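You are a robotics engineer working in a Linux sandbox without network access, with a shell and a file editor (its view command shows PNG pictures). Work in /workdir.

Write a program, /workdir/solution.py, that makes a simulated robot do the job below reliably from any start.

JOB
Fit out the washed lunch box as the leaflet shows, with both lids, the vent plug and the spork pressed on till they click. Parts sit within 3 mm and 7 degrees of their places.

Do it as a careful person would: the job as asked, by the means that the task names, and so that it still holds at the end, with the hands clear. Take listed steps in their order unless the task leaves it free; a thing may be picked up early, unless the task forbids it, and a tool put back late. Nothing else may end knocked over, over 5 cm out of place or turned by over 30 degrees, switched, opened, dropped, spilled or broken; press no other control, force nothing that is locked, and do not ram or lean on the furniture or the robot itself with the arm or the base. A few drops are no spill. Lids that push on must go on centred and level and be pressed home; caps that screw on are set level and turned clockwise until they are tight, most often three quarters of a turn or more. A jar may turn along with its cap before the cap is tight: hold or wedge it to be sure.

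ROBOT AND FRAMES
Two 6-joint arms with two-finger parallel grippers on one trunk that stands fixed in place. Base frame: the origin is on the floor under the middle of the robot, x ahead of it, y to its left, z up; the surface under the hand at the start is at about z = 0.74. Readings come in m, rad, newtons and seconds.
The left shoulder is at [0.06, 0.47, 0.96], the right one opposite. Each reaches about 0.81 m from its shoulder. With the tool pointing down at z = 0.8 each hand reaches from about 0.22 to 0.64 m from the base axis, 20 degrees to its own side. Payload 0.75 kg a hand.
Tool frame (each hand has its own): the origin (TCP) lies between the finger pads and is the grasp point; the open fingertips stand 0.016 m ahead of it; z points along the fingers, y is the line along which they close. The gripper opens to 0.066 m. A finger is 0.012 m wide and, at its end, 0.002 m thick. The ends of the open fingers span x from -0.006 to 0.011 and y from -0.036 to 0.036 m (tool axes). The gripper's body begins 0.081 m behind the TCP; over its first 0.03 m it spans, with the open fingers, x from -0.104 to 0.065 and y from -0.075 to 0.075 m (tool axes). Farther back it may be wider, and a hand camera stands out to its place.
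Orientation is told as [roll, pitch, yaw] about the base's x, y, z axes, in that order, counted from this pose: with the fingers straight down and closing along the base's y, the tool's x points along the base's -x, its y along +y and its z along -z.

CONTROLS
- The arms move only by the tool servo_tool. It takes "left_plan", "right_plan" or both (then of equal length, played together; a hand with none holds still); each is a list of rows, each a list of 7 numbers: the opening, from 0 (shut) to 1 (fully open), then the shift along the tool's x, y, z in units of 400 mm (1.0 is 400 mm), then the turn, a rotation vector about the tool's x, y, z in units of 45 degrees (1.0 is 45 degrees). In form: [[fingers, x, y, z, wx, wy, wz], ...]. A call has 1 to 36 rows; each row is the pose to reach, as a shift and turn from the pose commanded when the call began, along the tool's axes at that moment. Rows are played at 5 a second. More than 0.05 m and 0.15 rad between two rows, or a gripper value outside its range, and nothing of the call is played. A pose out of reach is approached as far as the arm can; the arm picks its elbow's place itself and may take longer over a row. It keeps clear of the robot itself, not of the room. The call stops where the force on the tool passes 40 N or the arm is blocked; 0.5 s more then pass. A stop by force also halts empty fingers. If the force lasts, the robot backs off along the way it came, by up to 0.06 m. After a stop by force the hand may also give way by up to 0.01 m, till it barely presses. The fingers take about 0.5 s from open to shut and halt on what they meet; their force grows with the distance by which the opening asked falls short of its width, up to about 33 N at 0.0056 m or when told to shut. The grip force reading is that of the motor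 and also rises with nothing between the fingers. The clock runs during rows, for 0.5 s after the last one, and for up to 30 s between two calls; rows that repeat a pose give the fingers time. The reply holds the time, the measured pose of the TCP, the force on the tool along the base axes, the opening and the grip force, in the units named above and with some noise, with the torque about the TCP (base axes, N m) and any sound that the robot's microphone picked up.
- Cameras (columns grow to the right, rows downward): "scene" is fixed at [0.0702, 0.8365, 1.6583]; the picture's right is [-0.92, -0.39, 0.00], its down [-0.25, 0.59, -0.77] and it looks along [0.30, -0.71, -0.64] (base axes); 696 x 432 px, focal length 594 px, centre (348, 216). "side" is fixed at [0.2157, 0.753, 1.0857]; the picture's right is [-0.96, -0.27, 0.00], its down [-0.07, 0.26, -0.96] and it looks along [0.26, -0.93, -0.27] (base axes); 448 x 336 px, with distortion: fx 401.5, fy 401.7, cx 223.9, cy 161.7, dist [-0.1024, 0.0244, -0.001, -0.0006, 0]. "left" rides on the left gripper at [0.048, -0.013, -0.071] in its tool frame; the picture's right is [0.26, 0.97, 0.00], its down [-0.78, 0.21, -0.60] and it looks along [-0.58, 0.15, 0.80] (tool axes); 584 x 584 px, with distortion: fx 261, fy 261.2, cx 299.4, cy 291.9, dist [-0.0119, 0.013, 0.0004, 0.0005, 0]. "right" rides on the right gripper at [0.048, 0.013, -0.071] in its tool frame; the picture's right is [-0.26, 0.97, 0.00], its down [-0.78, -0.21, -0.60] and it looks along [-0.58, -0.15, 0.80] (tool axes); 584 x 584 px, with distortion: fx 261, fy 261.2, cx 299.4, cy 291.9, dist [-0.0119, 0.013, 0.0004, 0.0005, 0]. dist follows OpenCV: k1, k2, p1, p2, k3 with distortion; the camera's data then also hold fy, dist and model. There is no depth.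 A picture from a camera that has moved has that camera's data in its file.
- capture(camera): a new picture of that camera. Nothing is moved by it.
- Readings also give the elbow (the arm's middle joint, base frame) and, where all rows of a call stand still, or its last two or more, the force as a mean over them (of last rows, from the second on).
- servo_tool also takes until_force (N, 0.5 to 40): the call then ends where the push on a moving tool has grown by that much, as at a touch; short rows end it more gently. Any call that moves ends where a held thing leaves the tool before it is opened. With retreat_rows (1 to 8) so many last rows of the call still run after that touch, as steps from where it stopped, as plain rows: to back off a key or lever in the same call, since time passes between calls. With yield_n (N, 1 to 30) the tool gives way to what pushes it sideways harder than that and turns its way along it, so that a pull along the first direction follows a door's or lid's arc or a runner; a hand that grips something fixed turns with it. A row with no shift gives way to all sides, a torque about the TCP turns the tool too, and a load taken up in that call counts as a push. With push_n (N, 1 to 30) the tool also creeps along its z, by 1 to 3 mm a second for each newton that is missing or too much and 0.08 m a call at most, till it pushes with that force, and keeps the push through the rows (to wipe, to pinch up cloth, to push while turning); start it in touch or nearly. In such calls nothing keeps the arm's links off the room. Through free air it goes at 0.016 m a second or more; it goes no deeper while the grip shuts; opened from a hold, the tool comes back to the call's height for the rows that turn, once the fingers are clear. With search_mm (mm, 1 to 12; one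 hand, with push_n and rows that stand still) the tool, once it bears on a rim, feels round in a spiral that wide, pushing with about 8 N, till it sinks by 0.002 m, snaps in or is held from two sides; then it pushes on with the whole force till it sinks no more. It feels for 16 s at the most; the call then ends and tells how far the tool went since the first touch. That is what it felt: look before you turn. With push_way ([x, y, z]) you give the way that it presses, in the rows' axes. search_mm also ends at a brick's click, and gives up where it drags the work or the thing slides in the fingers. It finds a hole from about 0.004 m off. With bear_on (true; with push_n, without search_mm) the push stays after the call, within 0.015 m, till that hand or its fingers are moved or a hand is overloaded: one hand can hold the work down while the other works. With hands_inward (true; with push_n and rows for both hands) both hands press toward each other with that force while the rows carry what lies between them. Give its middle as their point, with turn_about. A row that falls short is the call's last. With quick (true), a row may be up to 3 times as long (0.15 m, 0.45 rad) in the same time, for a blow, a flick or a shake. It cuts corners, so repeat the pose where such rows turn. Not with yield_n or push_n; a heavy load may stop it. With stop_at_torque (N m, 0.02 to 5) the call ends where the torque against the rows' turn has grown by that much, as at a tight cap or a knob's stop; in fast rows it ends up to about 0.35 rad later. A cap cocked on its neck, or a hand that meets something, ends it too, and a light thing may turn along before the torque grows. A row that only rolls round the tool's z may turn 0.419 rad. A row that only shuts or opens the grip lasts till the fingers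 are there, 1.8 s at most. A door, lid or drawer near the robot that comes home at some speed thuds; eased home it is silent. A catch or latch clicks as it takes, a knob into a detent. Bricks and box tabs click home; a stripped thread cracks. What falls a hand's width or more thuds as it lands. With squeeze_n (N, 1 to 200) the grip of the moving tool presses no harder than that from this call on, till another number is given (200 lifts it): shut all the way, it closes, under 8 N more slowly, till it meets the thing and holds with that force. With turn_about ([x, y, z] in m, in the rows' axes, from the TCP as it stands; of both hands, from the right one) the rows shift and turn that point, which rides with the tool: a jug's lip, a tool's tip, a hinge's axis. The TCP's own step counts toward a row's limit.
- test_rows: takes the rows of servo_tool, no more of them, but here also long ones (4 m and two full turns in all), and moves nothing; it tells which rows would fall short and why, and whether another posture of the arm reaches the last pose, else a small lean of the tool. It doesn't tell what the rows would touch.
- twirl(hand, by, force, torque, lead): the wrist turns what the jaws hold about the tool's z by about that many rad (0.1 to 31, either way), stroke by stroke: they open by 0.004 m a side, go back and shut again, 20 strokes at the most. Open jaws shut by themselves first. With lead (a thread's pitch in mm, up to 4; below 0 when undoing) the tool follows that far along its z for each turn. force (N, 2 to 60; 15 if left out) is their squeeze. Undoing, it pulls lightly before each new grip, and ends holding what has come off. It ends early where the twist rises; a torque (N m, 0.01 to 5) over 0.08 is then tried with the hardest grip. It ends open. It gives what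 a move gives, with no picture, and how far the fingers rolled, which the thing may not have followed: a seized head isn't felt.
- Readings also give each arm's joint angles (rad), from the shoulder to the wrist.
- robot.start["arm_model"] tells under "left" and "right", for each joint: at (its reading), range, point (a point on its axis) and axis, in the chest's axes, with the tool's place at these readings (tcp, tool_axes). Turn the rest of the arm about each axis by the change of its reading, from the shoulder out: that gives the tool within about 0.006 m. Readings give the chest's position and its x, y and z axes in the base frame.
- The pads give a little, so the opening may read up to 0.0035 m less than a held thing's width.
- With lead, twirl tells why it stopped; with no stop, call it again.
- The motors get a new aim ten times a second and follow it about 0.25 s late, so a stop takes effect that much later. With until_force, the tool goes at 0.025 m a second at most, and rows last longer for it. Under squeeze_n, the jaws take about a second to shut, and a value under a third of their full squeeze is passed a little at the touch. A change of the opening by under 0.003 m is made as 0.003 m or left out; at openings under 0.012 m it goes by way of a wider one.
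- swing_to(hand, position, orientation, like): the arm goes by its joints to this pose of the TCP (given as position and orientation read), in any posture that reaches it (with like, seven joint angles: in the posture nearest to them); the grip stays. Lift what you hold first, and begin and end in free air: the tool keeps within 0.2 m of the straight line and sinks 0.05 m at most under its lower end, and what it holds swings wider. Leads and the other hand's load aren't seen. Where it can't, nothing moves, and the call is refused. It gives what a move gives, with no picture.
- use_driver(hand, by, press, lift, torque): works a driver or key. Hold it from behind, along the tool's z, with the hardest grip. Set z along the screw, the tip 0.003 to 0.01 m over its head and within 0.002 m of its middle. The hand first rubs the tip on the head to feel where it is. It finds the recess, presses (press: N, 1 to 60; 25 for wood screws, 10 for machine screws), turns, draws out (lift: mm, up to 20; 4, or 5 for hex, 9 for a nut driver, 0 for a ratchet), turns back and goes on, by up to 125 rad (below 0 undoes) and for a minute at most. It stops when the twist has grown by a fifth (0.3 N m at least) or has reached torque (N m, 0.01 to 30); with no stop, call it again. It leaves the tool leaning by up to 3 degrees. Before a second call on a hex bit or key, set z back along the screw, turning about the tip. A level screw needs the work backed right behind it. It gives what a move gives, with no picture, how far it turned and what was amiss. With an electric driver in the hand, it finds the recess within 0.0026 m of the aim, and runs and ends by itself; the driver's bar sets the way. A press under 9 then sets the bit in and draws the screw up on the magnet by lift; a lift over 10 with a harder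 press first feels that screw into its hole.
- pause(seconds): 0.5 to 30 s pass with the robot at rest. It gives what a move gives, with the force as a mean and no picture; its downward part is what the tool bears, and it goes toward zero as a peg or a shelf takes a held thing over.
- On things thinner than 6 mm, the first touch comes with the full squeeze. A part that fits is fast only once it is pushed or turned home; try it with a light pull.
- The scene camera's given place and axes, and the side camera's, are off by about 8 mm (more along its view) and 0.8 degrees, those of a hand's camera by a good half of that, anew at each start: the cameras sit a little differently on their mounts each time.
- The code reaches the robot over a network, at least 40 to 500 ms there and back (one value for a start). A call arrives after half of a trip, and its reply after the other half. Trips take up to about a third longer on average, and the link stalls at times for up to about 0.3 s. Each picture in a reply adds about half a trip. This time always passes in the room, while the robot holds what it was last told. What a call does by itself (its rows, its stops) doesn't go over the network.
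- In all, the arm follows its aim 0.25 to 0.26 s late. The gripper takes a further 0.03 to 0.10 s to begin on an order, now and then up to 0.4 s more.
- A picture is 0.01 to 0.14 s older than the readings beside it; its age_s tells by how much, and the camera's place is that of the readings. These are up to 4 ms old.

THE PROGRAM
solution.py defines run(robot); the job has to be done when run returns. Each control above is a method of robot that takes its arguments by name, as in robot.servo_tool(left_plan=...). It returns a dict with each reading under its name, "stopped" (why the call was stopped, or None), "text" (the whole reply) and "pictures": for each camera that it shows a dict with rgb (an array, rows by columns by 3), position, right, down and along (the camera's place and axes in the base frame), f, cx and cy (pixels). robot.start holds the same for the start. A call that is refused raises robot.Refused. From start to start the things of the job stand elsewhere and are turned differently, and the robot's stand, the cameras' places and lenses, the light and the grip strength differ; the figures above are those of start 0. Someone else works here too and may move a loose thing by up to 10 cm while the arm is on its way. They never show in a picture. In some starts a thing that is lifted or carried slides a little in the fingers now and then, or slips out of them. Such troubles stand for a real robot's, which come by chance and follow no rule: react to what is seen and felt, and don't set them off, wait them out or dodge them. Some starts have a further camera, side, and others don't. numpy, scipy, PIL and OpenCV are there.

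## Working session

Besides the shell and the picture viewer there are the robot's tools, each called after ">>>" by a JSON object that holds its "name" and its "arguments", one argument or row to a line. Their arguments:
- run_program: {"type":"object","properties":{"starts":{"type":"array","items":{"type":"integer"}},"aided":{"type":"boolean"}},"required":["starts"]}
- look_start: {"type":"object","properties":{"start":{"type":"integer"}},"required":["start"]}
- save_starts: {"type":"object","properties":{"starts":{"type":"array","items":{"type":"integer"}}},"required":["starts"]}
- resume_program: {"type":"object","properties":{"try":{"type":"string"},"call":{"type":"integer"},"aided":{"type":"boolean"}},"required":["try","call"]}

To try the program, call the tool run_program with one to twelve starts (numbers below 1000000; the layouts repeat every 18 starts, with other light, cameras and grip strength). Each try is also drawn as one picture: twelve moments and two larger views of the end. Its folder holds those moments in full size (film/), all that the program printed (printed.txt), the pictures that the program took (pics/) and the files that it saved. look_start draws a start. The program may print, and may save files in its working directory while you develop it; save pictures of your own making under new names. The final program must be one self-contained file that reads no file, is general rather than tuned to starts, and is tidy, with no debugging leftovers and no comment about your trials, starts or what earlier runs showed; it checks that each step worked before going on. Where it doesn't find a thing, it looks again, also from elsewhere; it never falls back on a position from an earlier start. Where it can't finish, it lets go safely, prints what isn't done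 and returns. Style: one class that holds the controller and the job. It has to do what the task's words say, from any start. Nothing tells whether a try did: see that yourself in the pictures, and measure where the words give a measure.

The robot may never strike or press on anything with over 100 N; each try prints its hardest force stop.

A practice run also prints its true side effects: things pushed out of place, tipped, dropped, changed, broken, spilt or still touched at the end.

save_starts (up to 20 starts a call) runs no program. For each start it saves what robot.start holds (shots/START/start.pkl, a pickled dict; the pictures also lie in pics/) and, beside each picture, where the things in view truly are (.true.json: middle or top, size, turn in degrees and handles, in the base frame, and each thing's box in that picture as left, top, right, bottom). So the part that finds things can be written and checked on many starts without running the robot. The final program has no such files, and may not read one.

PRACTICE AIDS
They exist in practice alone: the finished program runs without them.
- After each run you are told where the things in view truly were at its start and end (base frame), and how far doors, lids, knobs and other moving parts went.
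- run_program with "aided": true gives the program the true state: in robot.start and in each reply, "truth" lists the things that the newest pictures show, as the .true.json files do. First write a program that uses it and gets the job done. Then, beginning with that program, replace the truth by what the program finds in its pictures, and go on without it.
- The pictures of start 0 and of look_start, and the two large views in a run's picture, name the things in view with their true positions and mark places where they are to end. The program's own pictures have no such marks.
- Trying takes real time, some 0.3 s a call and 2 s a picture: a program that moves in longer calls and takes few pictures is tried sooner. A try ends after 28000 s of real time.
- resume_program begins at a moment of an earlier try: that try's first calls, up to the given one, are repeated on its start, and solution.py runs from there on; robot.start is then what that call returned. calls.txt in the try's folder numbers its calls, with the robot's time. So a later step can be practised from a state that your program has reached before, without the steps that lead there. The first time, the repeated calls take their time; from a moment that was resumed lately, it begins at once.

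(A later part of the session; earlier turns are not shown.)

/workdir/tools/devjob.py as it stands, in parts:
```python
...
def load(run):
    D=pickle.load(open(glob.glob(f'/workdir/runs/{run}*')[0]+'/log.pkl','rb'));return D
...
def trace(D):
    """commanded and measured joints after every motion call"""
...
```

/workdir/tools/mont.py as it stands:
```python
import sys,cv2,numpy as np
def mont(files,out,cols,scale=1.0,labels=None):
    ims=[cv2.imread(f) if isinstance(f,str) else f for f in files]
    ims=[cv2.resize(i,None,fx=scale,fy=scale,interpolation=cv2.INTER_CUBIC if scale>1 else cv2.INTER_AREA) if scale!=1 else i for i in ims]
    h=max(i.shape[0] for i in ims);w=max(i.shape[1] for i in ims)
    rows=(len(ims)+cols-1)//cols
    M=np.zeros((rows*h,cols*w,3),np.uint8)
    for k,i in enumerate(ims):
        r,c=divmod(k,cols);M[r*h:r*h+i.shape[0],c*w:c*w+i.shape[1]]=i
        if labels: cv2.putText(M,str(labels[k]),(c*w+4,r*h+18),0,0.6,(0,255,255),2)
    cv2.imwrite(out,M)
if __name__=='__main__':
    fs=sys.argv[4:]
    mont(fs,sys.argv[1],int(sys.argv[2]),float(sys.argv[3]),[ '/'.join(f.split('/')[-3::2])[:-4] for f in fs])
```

View /workdir/view/a.png

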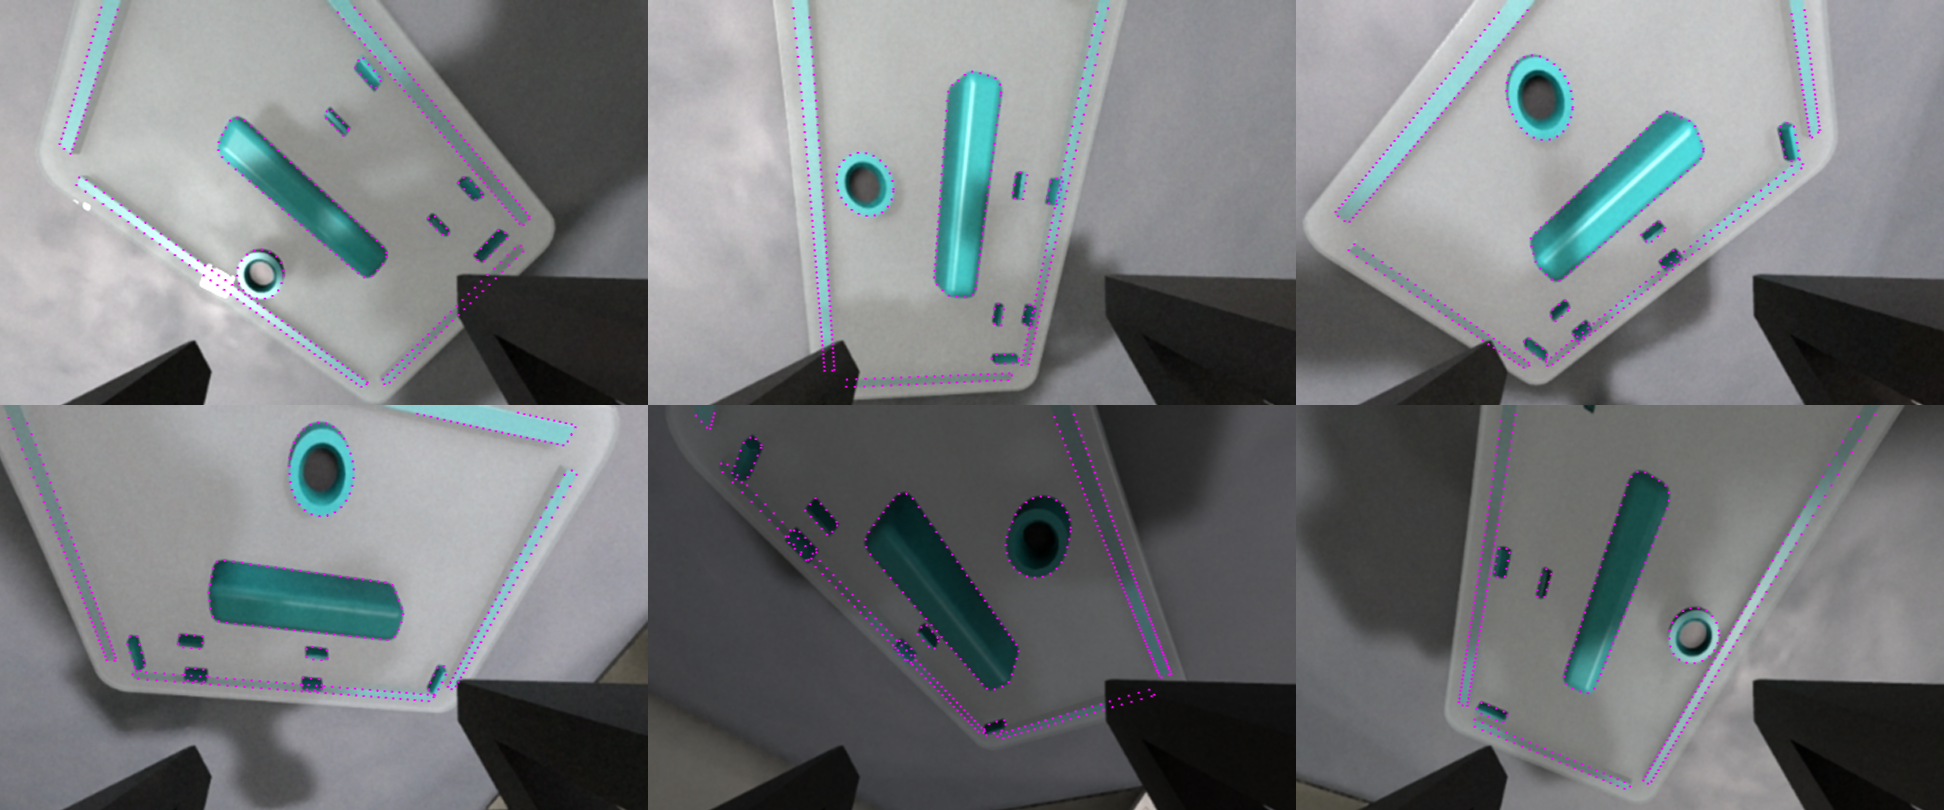

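View /workdir/view/plans.png

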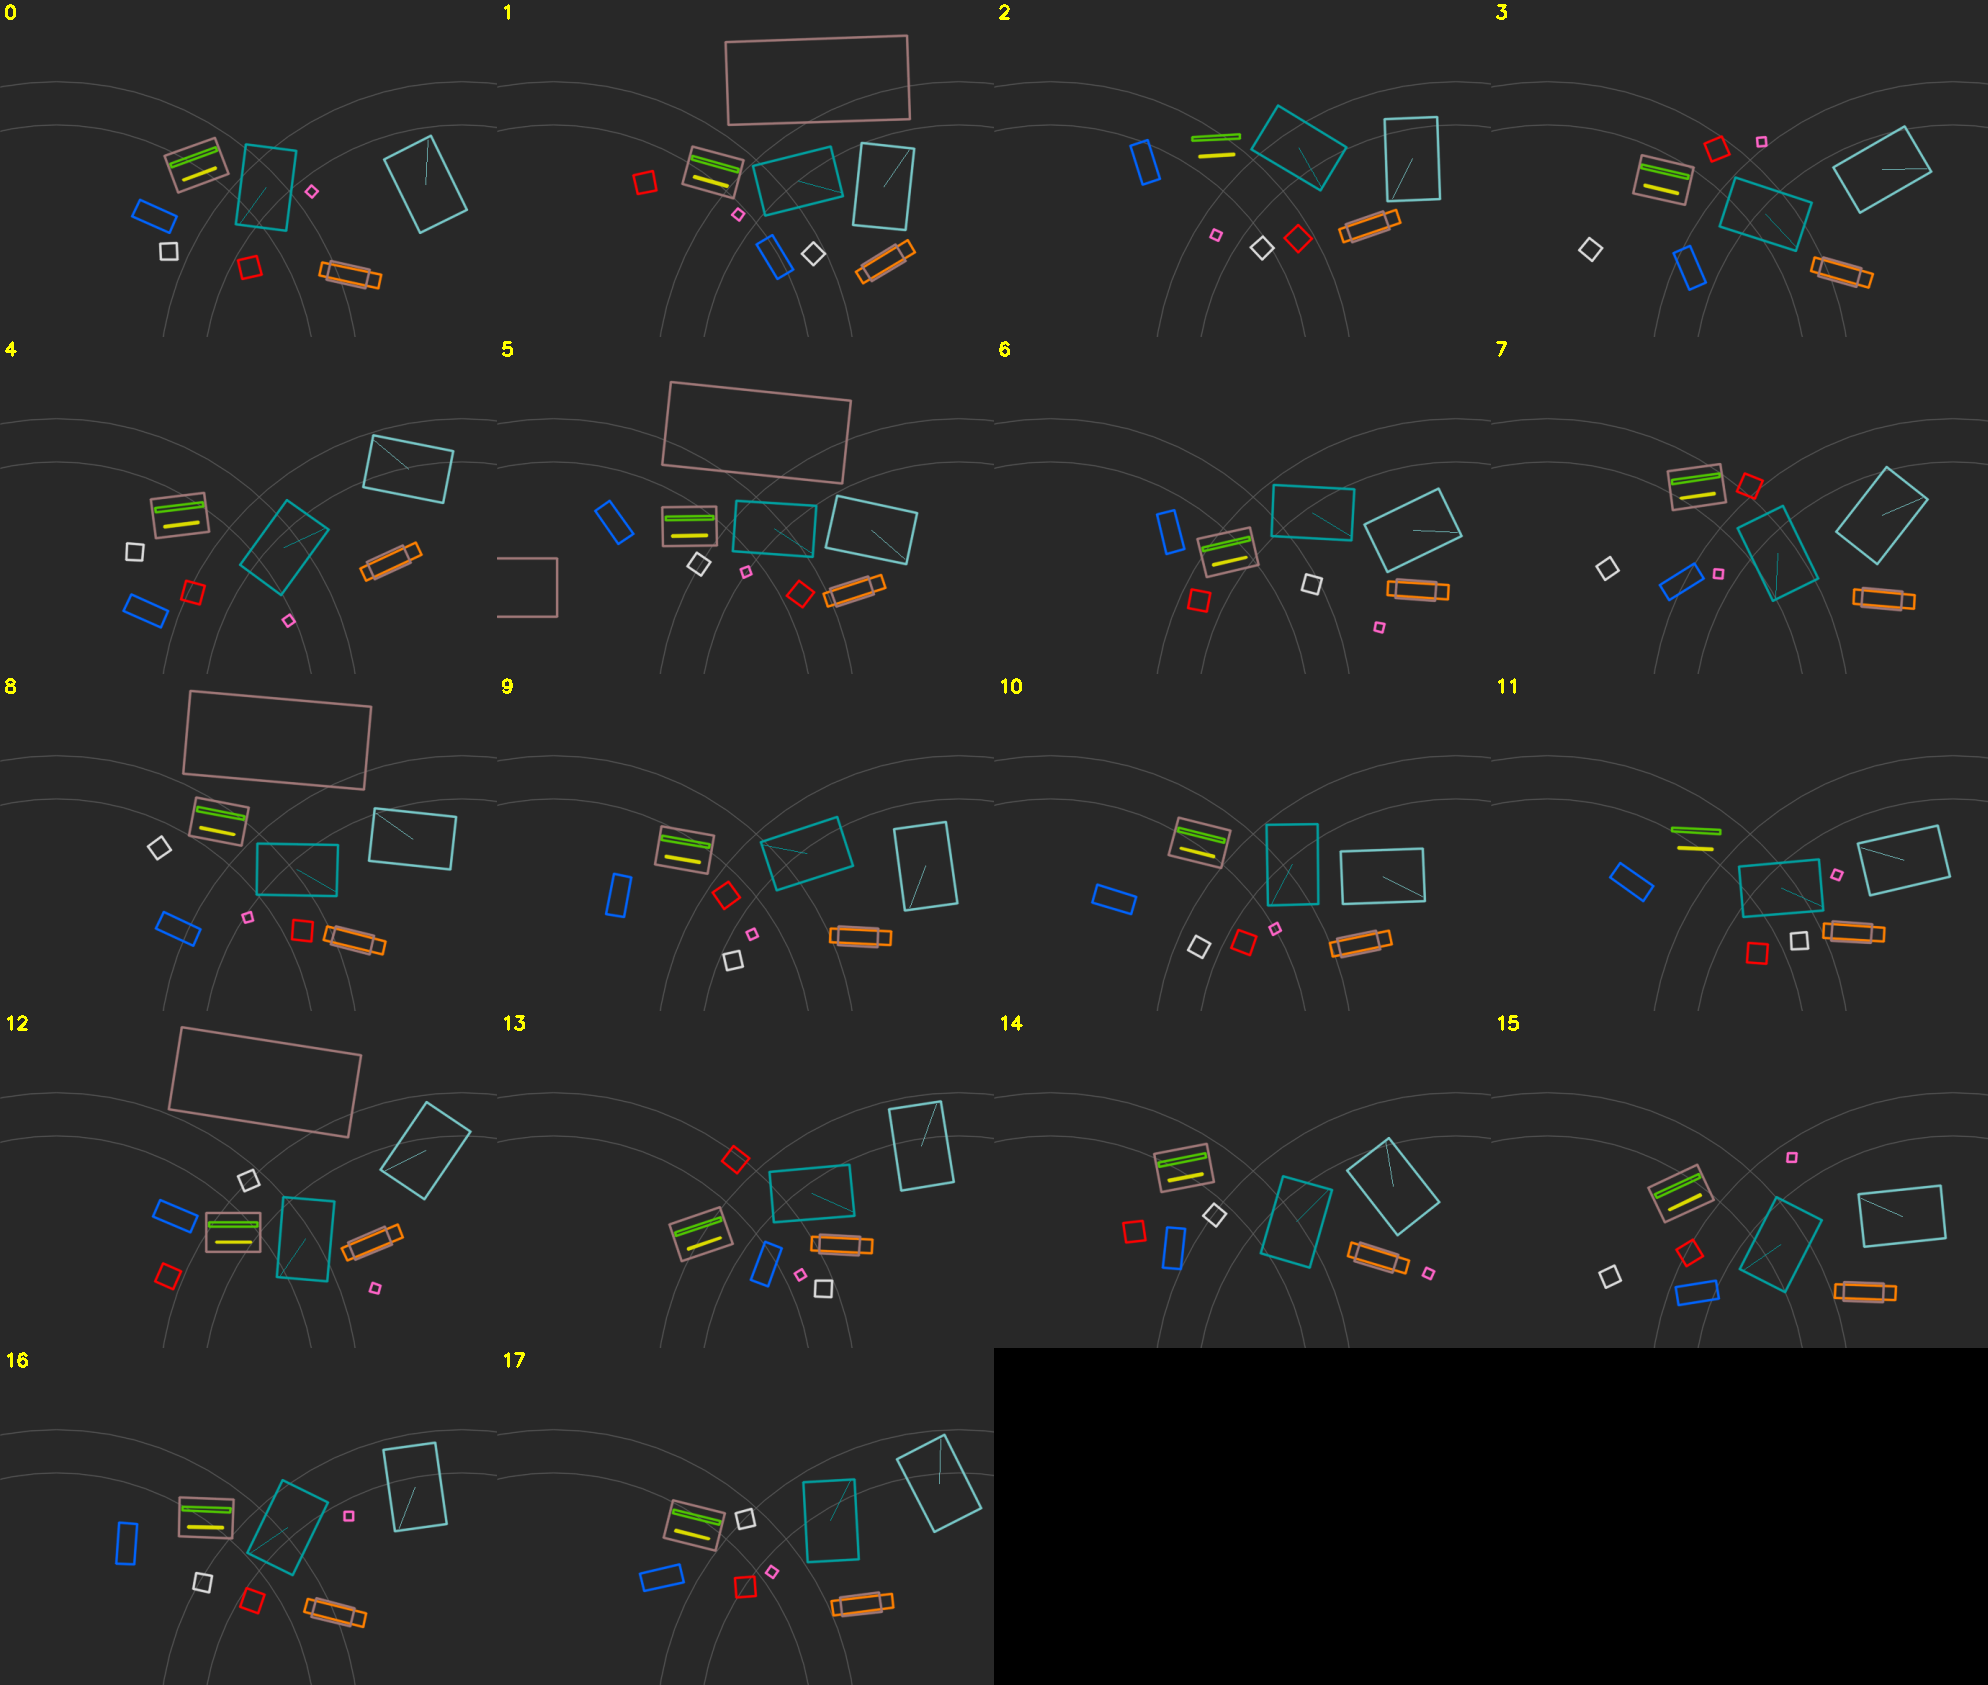

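```bash
cd /workdir; cat tools/plan.py | head -50; cat solution.py; cat runs/011_start4/printed.txt | head -70
```

```text
import json,glob,cv2,numpy as np,sys
sys.path.insert(0,'/workdir/tools')
from mont import mont
col={'lunch box':(160,160,0),'dressing pot':(220,220,220),'dressing pot lid':(0,0,255),'long divider':(0,200,80),'short divider':(0,220,220),'ice pack':(255,100,0),'lunch box lid':(200,200,120),'vent plug':(200,100,255),'spork':(0,128,255)}
S=600
def P(p): return (int((0.6-p[1])*S),int((0.95-p[0])*S))
ims=[]
for s in range(18):
    T={}
    for f in glob.glob(f'shots/{s}/pics/*.true.json'):
        for t in json.load(open(f))['things']: T[t['name']]=t
    im=np.full((int(.78*S),int(1.15*S),3),40,np.uint8)
    for y in (.47,-.47):
        for r in (.6,.7): cv2.circle(im,P((.06,y)),int(r*S),(90,90,90),1,cv2.LINE_AA)
    for n,t in T.items():
        a=np.radians(t['yaw']);R=np.array([[np.cos(a),-np.sin(a)],[np.sin(a),np.cos(a)]])
        pts=[P(np.array(t['centre'][:2])+R@(np.array(q)*t['size'][:2])/2) for q in((1,1),(1,-1),(-1,-1),(-1,1))]
        cv2.polylines(im,[np.array(pts)],True,col.get(n,(120,120,160)),2,cv2.LINE_AA)
        if n in('lunch box','lunch box lid'): cv2.line(im,P(t['centre']),P(np.array(t['centre'][:2])+R@[.09,-.05]),col[n],1)
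    ims.append(im)
mont(ims,'view/plans.png',4,0.72,list(range(18)))
import sys; sys.path.insert(0,'/workdir/tools')
from devjob import *
def body(J,T):
    np.set_printoptions(precision=1)
    h='right';J.park(h);g=frame(pointing(0.5),(.50,-.15,.89));J.move(h,g);J.slide(h,raised(g,-.03));q0=joints_of(h,J.arms[h].aim);m0=J.joints(h);print(q0,m0)
    for j,amp in ((4,3),(3,3),(0,2),(1,8),(2,6),(None,0)):
        o=[];m0=J.joints(h)
        for s in (1,2,3,4,5,4,3,2,1,0,-1,-2,-1,0) if j is not None else (0,)*6:
            q=q0.copy()
            if j is not None:q[j]+=s*amp*MM
            J.play(h,[q,q]);o.append((J.joints(h)-m0)*1000)
        print('joint',j,amp);print(np.array(o).T[:5].round().astype(int))
def run(robot): devrun(robot,body)
[ 0.6  0.8  1.  -0.   1.3  0.1] [0.6 0.8 1.  0.  1.3 0.1]
joint 4 3
[[  0   1   1   1   1   1   1   1   1   1   1   1   1   1]
 [  0   0   1   0   5   5   5   4   5   5   7   6   6   6]
 [  4   6   5   7   3   5   5   6   4   5   4   6  12  11]
 [ -2  -2  -3  -3  -2  -3  -3  -3  -2  -2  -4  -4  -2  -2]
 [ -2  -3   0  -2  17   8   8   7   1   0  -8  -9 -12  -9]]
joint 3 3
[[ 0  0  1  1  1  1  0  1  1  0  0  0  0  0]
 [ 0  0  2  1  1  1  0  0  1  1  1  1  0  0]
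 [ 0  1  1  2  1  1  2  1  0  0  0 -1  1  0]
 [ 0  0  7  7 14 14  7  7  7  1  1  1  1  1]
 [ 0 -1  1  0  4  4  4  5  6  5  5  6  3  4]]
joint 0 2
[[ 1  2  6  7  7  9  9  7  5  3  0 -1 -1 -1]
 [ 1  2  0 -1  1  1  1  2  2  0  2  2  1  1]
 [-2 -4  1  2 -3 -4 -4 -4 -6  0 -3 -4 -1 -4]
 [-1 -1 -2 -2 -1 -1 -1  0  0  0 -2 -2 -2 -1]
 [ 1  0 -4 -5  4  3  3  2  3 -3  4  6  3  4]]
joint 1 8
[[ 0  1  0  1  0  1  0  1  0  0  1  1  1  1]
 [ 0  6 13 25 28 26 26 25 26 25 16 14 14 14]
 [ 1  0 -1  0  1  3  2 -3 -6 -5 -7 -8 -6 -6]
 [ 0  2  2  0  1  1  1  1  3  2  0  1  1 -1]
 [-2 -6 -5 -1 -8 -3 -2 -4  6  1  0  6 -3  4]]
joint 2 6
[[  0   0   0   0   1   0   0   0   0   1   0   0   0   1]
 [  0  -2  -2  -2  -3  -3  -3  -3  -3  -3  -5  -6  -5  -5]
 [  5  19  20  27  42  39  31  25  16   5   5  -8  -2  -2]
 [  0   1   1   0   0   1   1   0   1   2   3   2   2   2]
 [ -6 -13 -11  -8 -17 -10  -7  -8  -7   0  -9  -1  -5  -6]]
joint None 0
[[ 0  0  0  0  1  1]
 [-1 -1 -1 -2 -2 -1]
 [ 1  2  2  4  4  3]
 [ 0  0  0  0  0 -1]
 [ 0 -1 -1 -2 -2  0]]
```

```bash
cd /workdir/tools; cat > t7.py <<'E'
from devjob import *
np.set_printoptions(precision=1,suppress=True,linewidth=200)
D=load('011');tr=trace(D)
p0=None
for t in tr[-76:-62]+tr[-48:-34]+tr[-6:]:
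    r=t.rec;p=np.array(r['right_position']);o=np.array(r['right_orientation']);j=np.array(r['right_joint angles'])
    if p0 is None:p0,o0,j0,c0=p,o,j,t.cmd
    print((t.cmd-c0)*1e3,(p-p0)*1e3,(o-o0)*1e3,((j-j0)*1e3)[[0,1,3,4,5,6]],r['right_wrist_force'])
print(tr[-1].rec['text'])
E
python t7.py
```

```text
[0. 0. 0. 0. 0. 0.] [0. 0. 0.] [0. 0. 0.] [0. 0. 0. 0. 0. 0.] [1.1, 1.4, 1.1]
[ 0.  0. -0.  0.  3.  0.] [-0.2 -0.1 -0.3] [0. 0. 0.] [0. 0. 0. 0. 0. 0.] [0.7, 1.6, 0.7]
[ 0.  0. -0.  0.  6. -0.] [-0.4 -0.6 -0.7] [-2.  3.  2.] [ 0.  0.  0. -2.  2.  0.] [-0.4, -0.6, 1.2]
[ 0.  0. -0. -0.  9.  0.] [-0.8 -0.4 -1. ] [-2.  3.  0.] [ 0.  2.  2. -2.  2.  1.] [0.0, 0.3, 1.1]
[ 0.  0. -0.  0. 12.  0.] [-3.4 -2.1 -2.2] [-3. 22.  0.] [ 0.  5. -3. -2. 19.  1.] [-3.0, -2.7, 0.4]
[-0.  0. -0. -0.  9. -0.] [-2.4 -1.3 -2.6] [-3. 15.  0.] [ 0.  5. -1. -2. 12.  1.] [2.0, 2.2, 0.9]
[-0.  0.  0.  0.  6. -0.] [-2.3 -1.3 -2.9] [-3. 15.  0.] [ 0.  7. -1. -2. 11.  1.] [0.1, -0.1, 0.5]
[-0.  0. -0.  0.  3. -0.] [-2.5 -1.4 -2.9] [-3. 15.  0.] [ 0.  7. -1. -2. 12.  1.] [-3.6, -3.9, 0.4]
[ 0.  0. -0. -0.  0.  0.] [-1.2 -0.3 -2.9] [-1.  8.  2.] [ 2.  7. -1. -2.  4.  1.] [1.6, 0.4, 0.3]
[ 0.  0. -0. -0. -3.  0.] [-1.3 -0.3 -3. ] [-1.  8.  2.] [ 2.  7. -1. -2.  4.  1.] [1.2, 0.6, 0.7]
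[ 0.  0. -0. -0. -6.  0.] [ 0.2  0.3 -3.8] [-2.  1.  2.] [ 2.  7.  0. -2. -7.  1.] [1.8, 1.1, 1.0]
[-0.  0. -0. -0. -9. -0.] [ 0.1  0.2 -3.9] [-2.  1.  2.] [ 2.  7.  0. -2. -7.  1.] [0.0, -0.5, 0.0]
[ 0.  0. -0. -0. -6.  0.] [-0.7 -0.2 -5.3] [-1.  3.  1.] [ 2.  7.  6. -3. -9.  1.] [1.9, 2.3, -1.0]
[ 0.  0.  0. -0. -3. -0.] [-1.1 -0.5 -5.4] [-1.  6.  1.] [ 2.  7.  6. -2. -7.  1.] [-0.6, 0.4, -0.2]
[ 2.  0. -0. -0. -3. -0.] [-1.8 -0.5 -5.4] [-2. 10. -4.] [ 2.  9.  4. -2. -2.  7.] [-0.3, 0.1, 0.0]
[ 4.  0.  0.  0. -3. -0.] [-1.8  0.6 -5.4] [-2.  8. -2.] [ 4.  9.  4. -2. -3.  7.] [1.9, 1.0, 0.7]
[ 6.  0.  0. -0. -3. -0.] [-3.2  2.1 -5.6] [-2.  6.  1.] [ 7.  9.  4. -2. -5.  7.] [1.6, 1.7, 0.2]
[ 8.  0. -0. -0. -3. -0.] [-3.6  2.5 -5.7] [-2.  6.  1.] [ 9.  7.  6. -2. -5.  7.] [0.5, 0.1, -0.2]
[10.  0.  0. -0. -3. -0.] [-4.2  2.2 -5.3] [-2. 12.  5.] [ 9.  7.  6. -2. -2.  3.] [-3.2, -2.4, -0.2]
[ 8.  0. -0. -0. -3. -0.] [-4.3  3.  -4.9] [-2. 10.  8.] [ 9.  9.  2. -2.  0.  1.] [-1.9, -1.7, 0.5]
[ 6.  0.  0. -0. -3. -0.] [-4.2  3.  -4.9] [-2. 10. 10.] [ 9.  9.  2. -2.  0.  0.] [-0.7, -0.5, 0.3]
[ 4.  0.  0.  0. -3. -0.] [-3.7  2.8 -5.1] [-1.  9.  5.] [ 9.  9.  2. -2. -2.  5.] [0.5, 0.5, 0.9]
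[ 2.  0. -0. -0. -3. -0.] [-2.8  1.8 -5. ] [-1.  9.  3.] [ 5.  9.  2. -2. -2.  5.] [0.0, -1.0, 0.4]
[-0.  0.  0.  0. -3. -0.] [-2.3  0.8 -5.5] [-1.  7.  1.] [ 4.  9.  4. -2. -5.  5.] [1.9, 1.2, 0.8]
[-2.  0. -0.  0. -3. -0.] [-1.8 -1.  -5.5] [-3. 12. -2.] [ 2.  9.  4. -2.  0.  5.] [-1.0, -0.6, 0.2]
[-4.  0. -0. -0. -3. -0.] [-1.7 -1.7 -5.5] [-3. 14. -4.] [ 0.  9.  4. -2.  2.  5.] [-2.1, -1.2, -0.8]
[-2.  0. -0.  0. -3. -0.] [-1.6 -1.7 -5.4] [-3. 12. -4.] [ 0.  9.  4. -2.  2.  5.] [-2.3, -2.0, -0.3]
[-0.  0.  0.  0. -3. -0.] [-1.4 -1.5 -5.2] [-2. 12. -4.] [ 0.  9.  2. -2.  2.  5.] [-2.7, -1.9, -0.2]
[ 0.  0.  0. -0. -3.  0.] [-0.9  0.  -7.9] [-1. 12. -6.] [ 2. 18. -5. -2. -2.  7.] [2.7, 1.5, -0.5]
[ 0.  0.  0. -0. -3.  0.] [-1.   0.  -7.9] [-1. 12. -6.] [ 2. 18. -5. -2. -2.  7.] [2.4, 2.0, 0.0]
[-0.  0.  0. -0. -3. -0.] [-1.1  0.  -7.9] [-1. 12. -6.] [ 2. 18. -3. -2. -2.  7.] [2.3, 2.0, -0.1]
[-0.  0.  0. -0. -3. -0.] [-1.2 -0.1 -8. ] [-1. 12. -6.] [ 2. 18. -3. -2.  0.  7.] [2.9, 2.1, -0.6]
[-0.  0.  0. -0. -3. -0.] [-1.4  0.2 -8.1] [-1. 12. -6.] [ 2. 16. -3. -2. -2.  7.] [2.5, 1.6, 0.7]
[-0.  0. -0. -0. -3. -0.] [-1.5  0.1 -8. ] [-2. 13. -6.] [ 2. 16. -3. -2. -2.  7.] [2.9, 2.0, 0.5]
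time: 89.1
left_position: [0.3443, 0.0737, 0.994]
left_orientation: [0.015, 0.011, -0.005]
left_wrist_force: [-0.7, 0.6, -0.4]
left_mean force: [0.25, 0.29, -0.23]
left_moment: [0.02, 0.0, 0.03]
left_width: 0.066
left_gripper_force: 0.0
left_joint angles: [0.949, 0.48, 0.0, 1.107, 0.0, 1.574, 0.944]
left_elbow: [0.172, 0.3139, 1.1991]
right_position: [0.4978, -0.1499, 0.8501]
right_orientation: [-0.004, 0.017, 0.497]
right_wrist_force: [2.9, 2.0, 0.5]
right_mean force: [3.03, 1.93, -0.09]
right_moment: [-0.02, 0.03, -0.02]
right_width: 0.066
right_gripper_force: 0.1
right_joint angles: [0.632, 0.796, 0.0, 1.035, -0.002, 1.326, 0.133]
right_elbow: [0.2671, -0.3189, 1.1271]
right joints allow a turn about the tool's z of: [2.793, -3.142]
chest position: [-0.0002, -0.0001, 0.96]
chest axes: [[1.0, 0.0, 0.0], [0.0, 1.0, 0.0], [0.0, 0.0, 1.0]]
```

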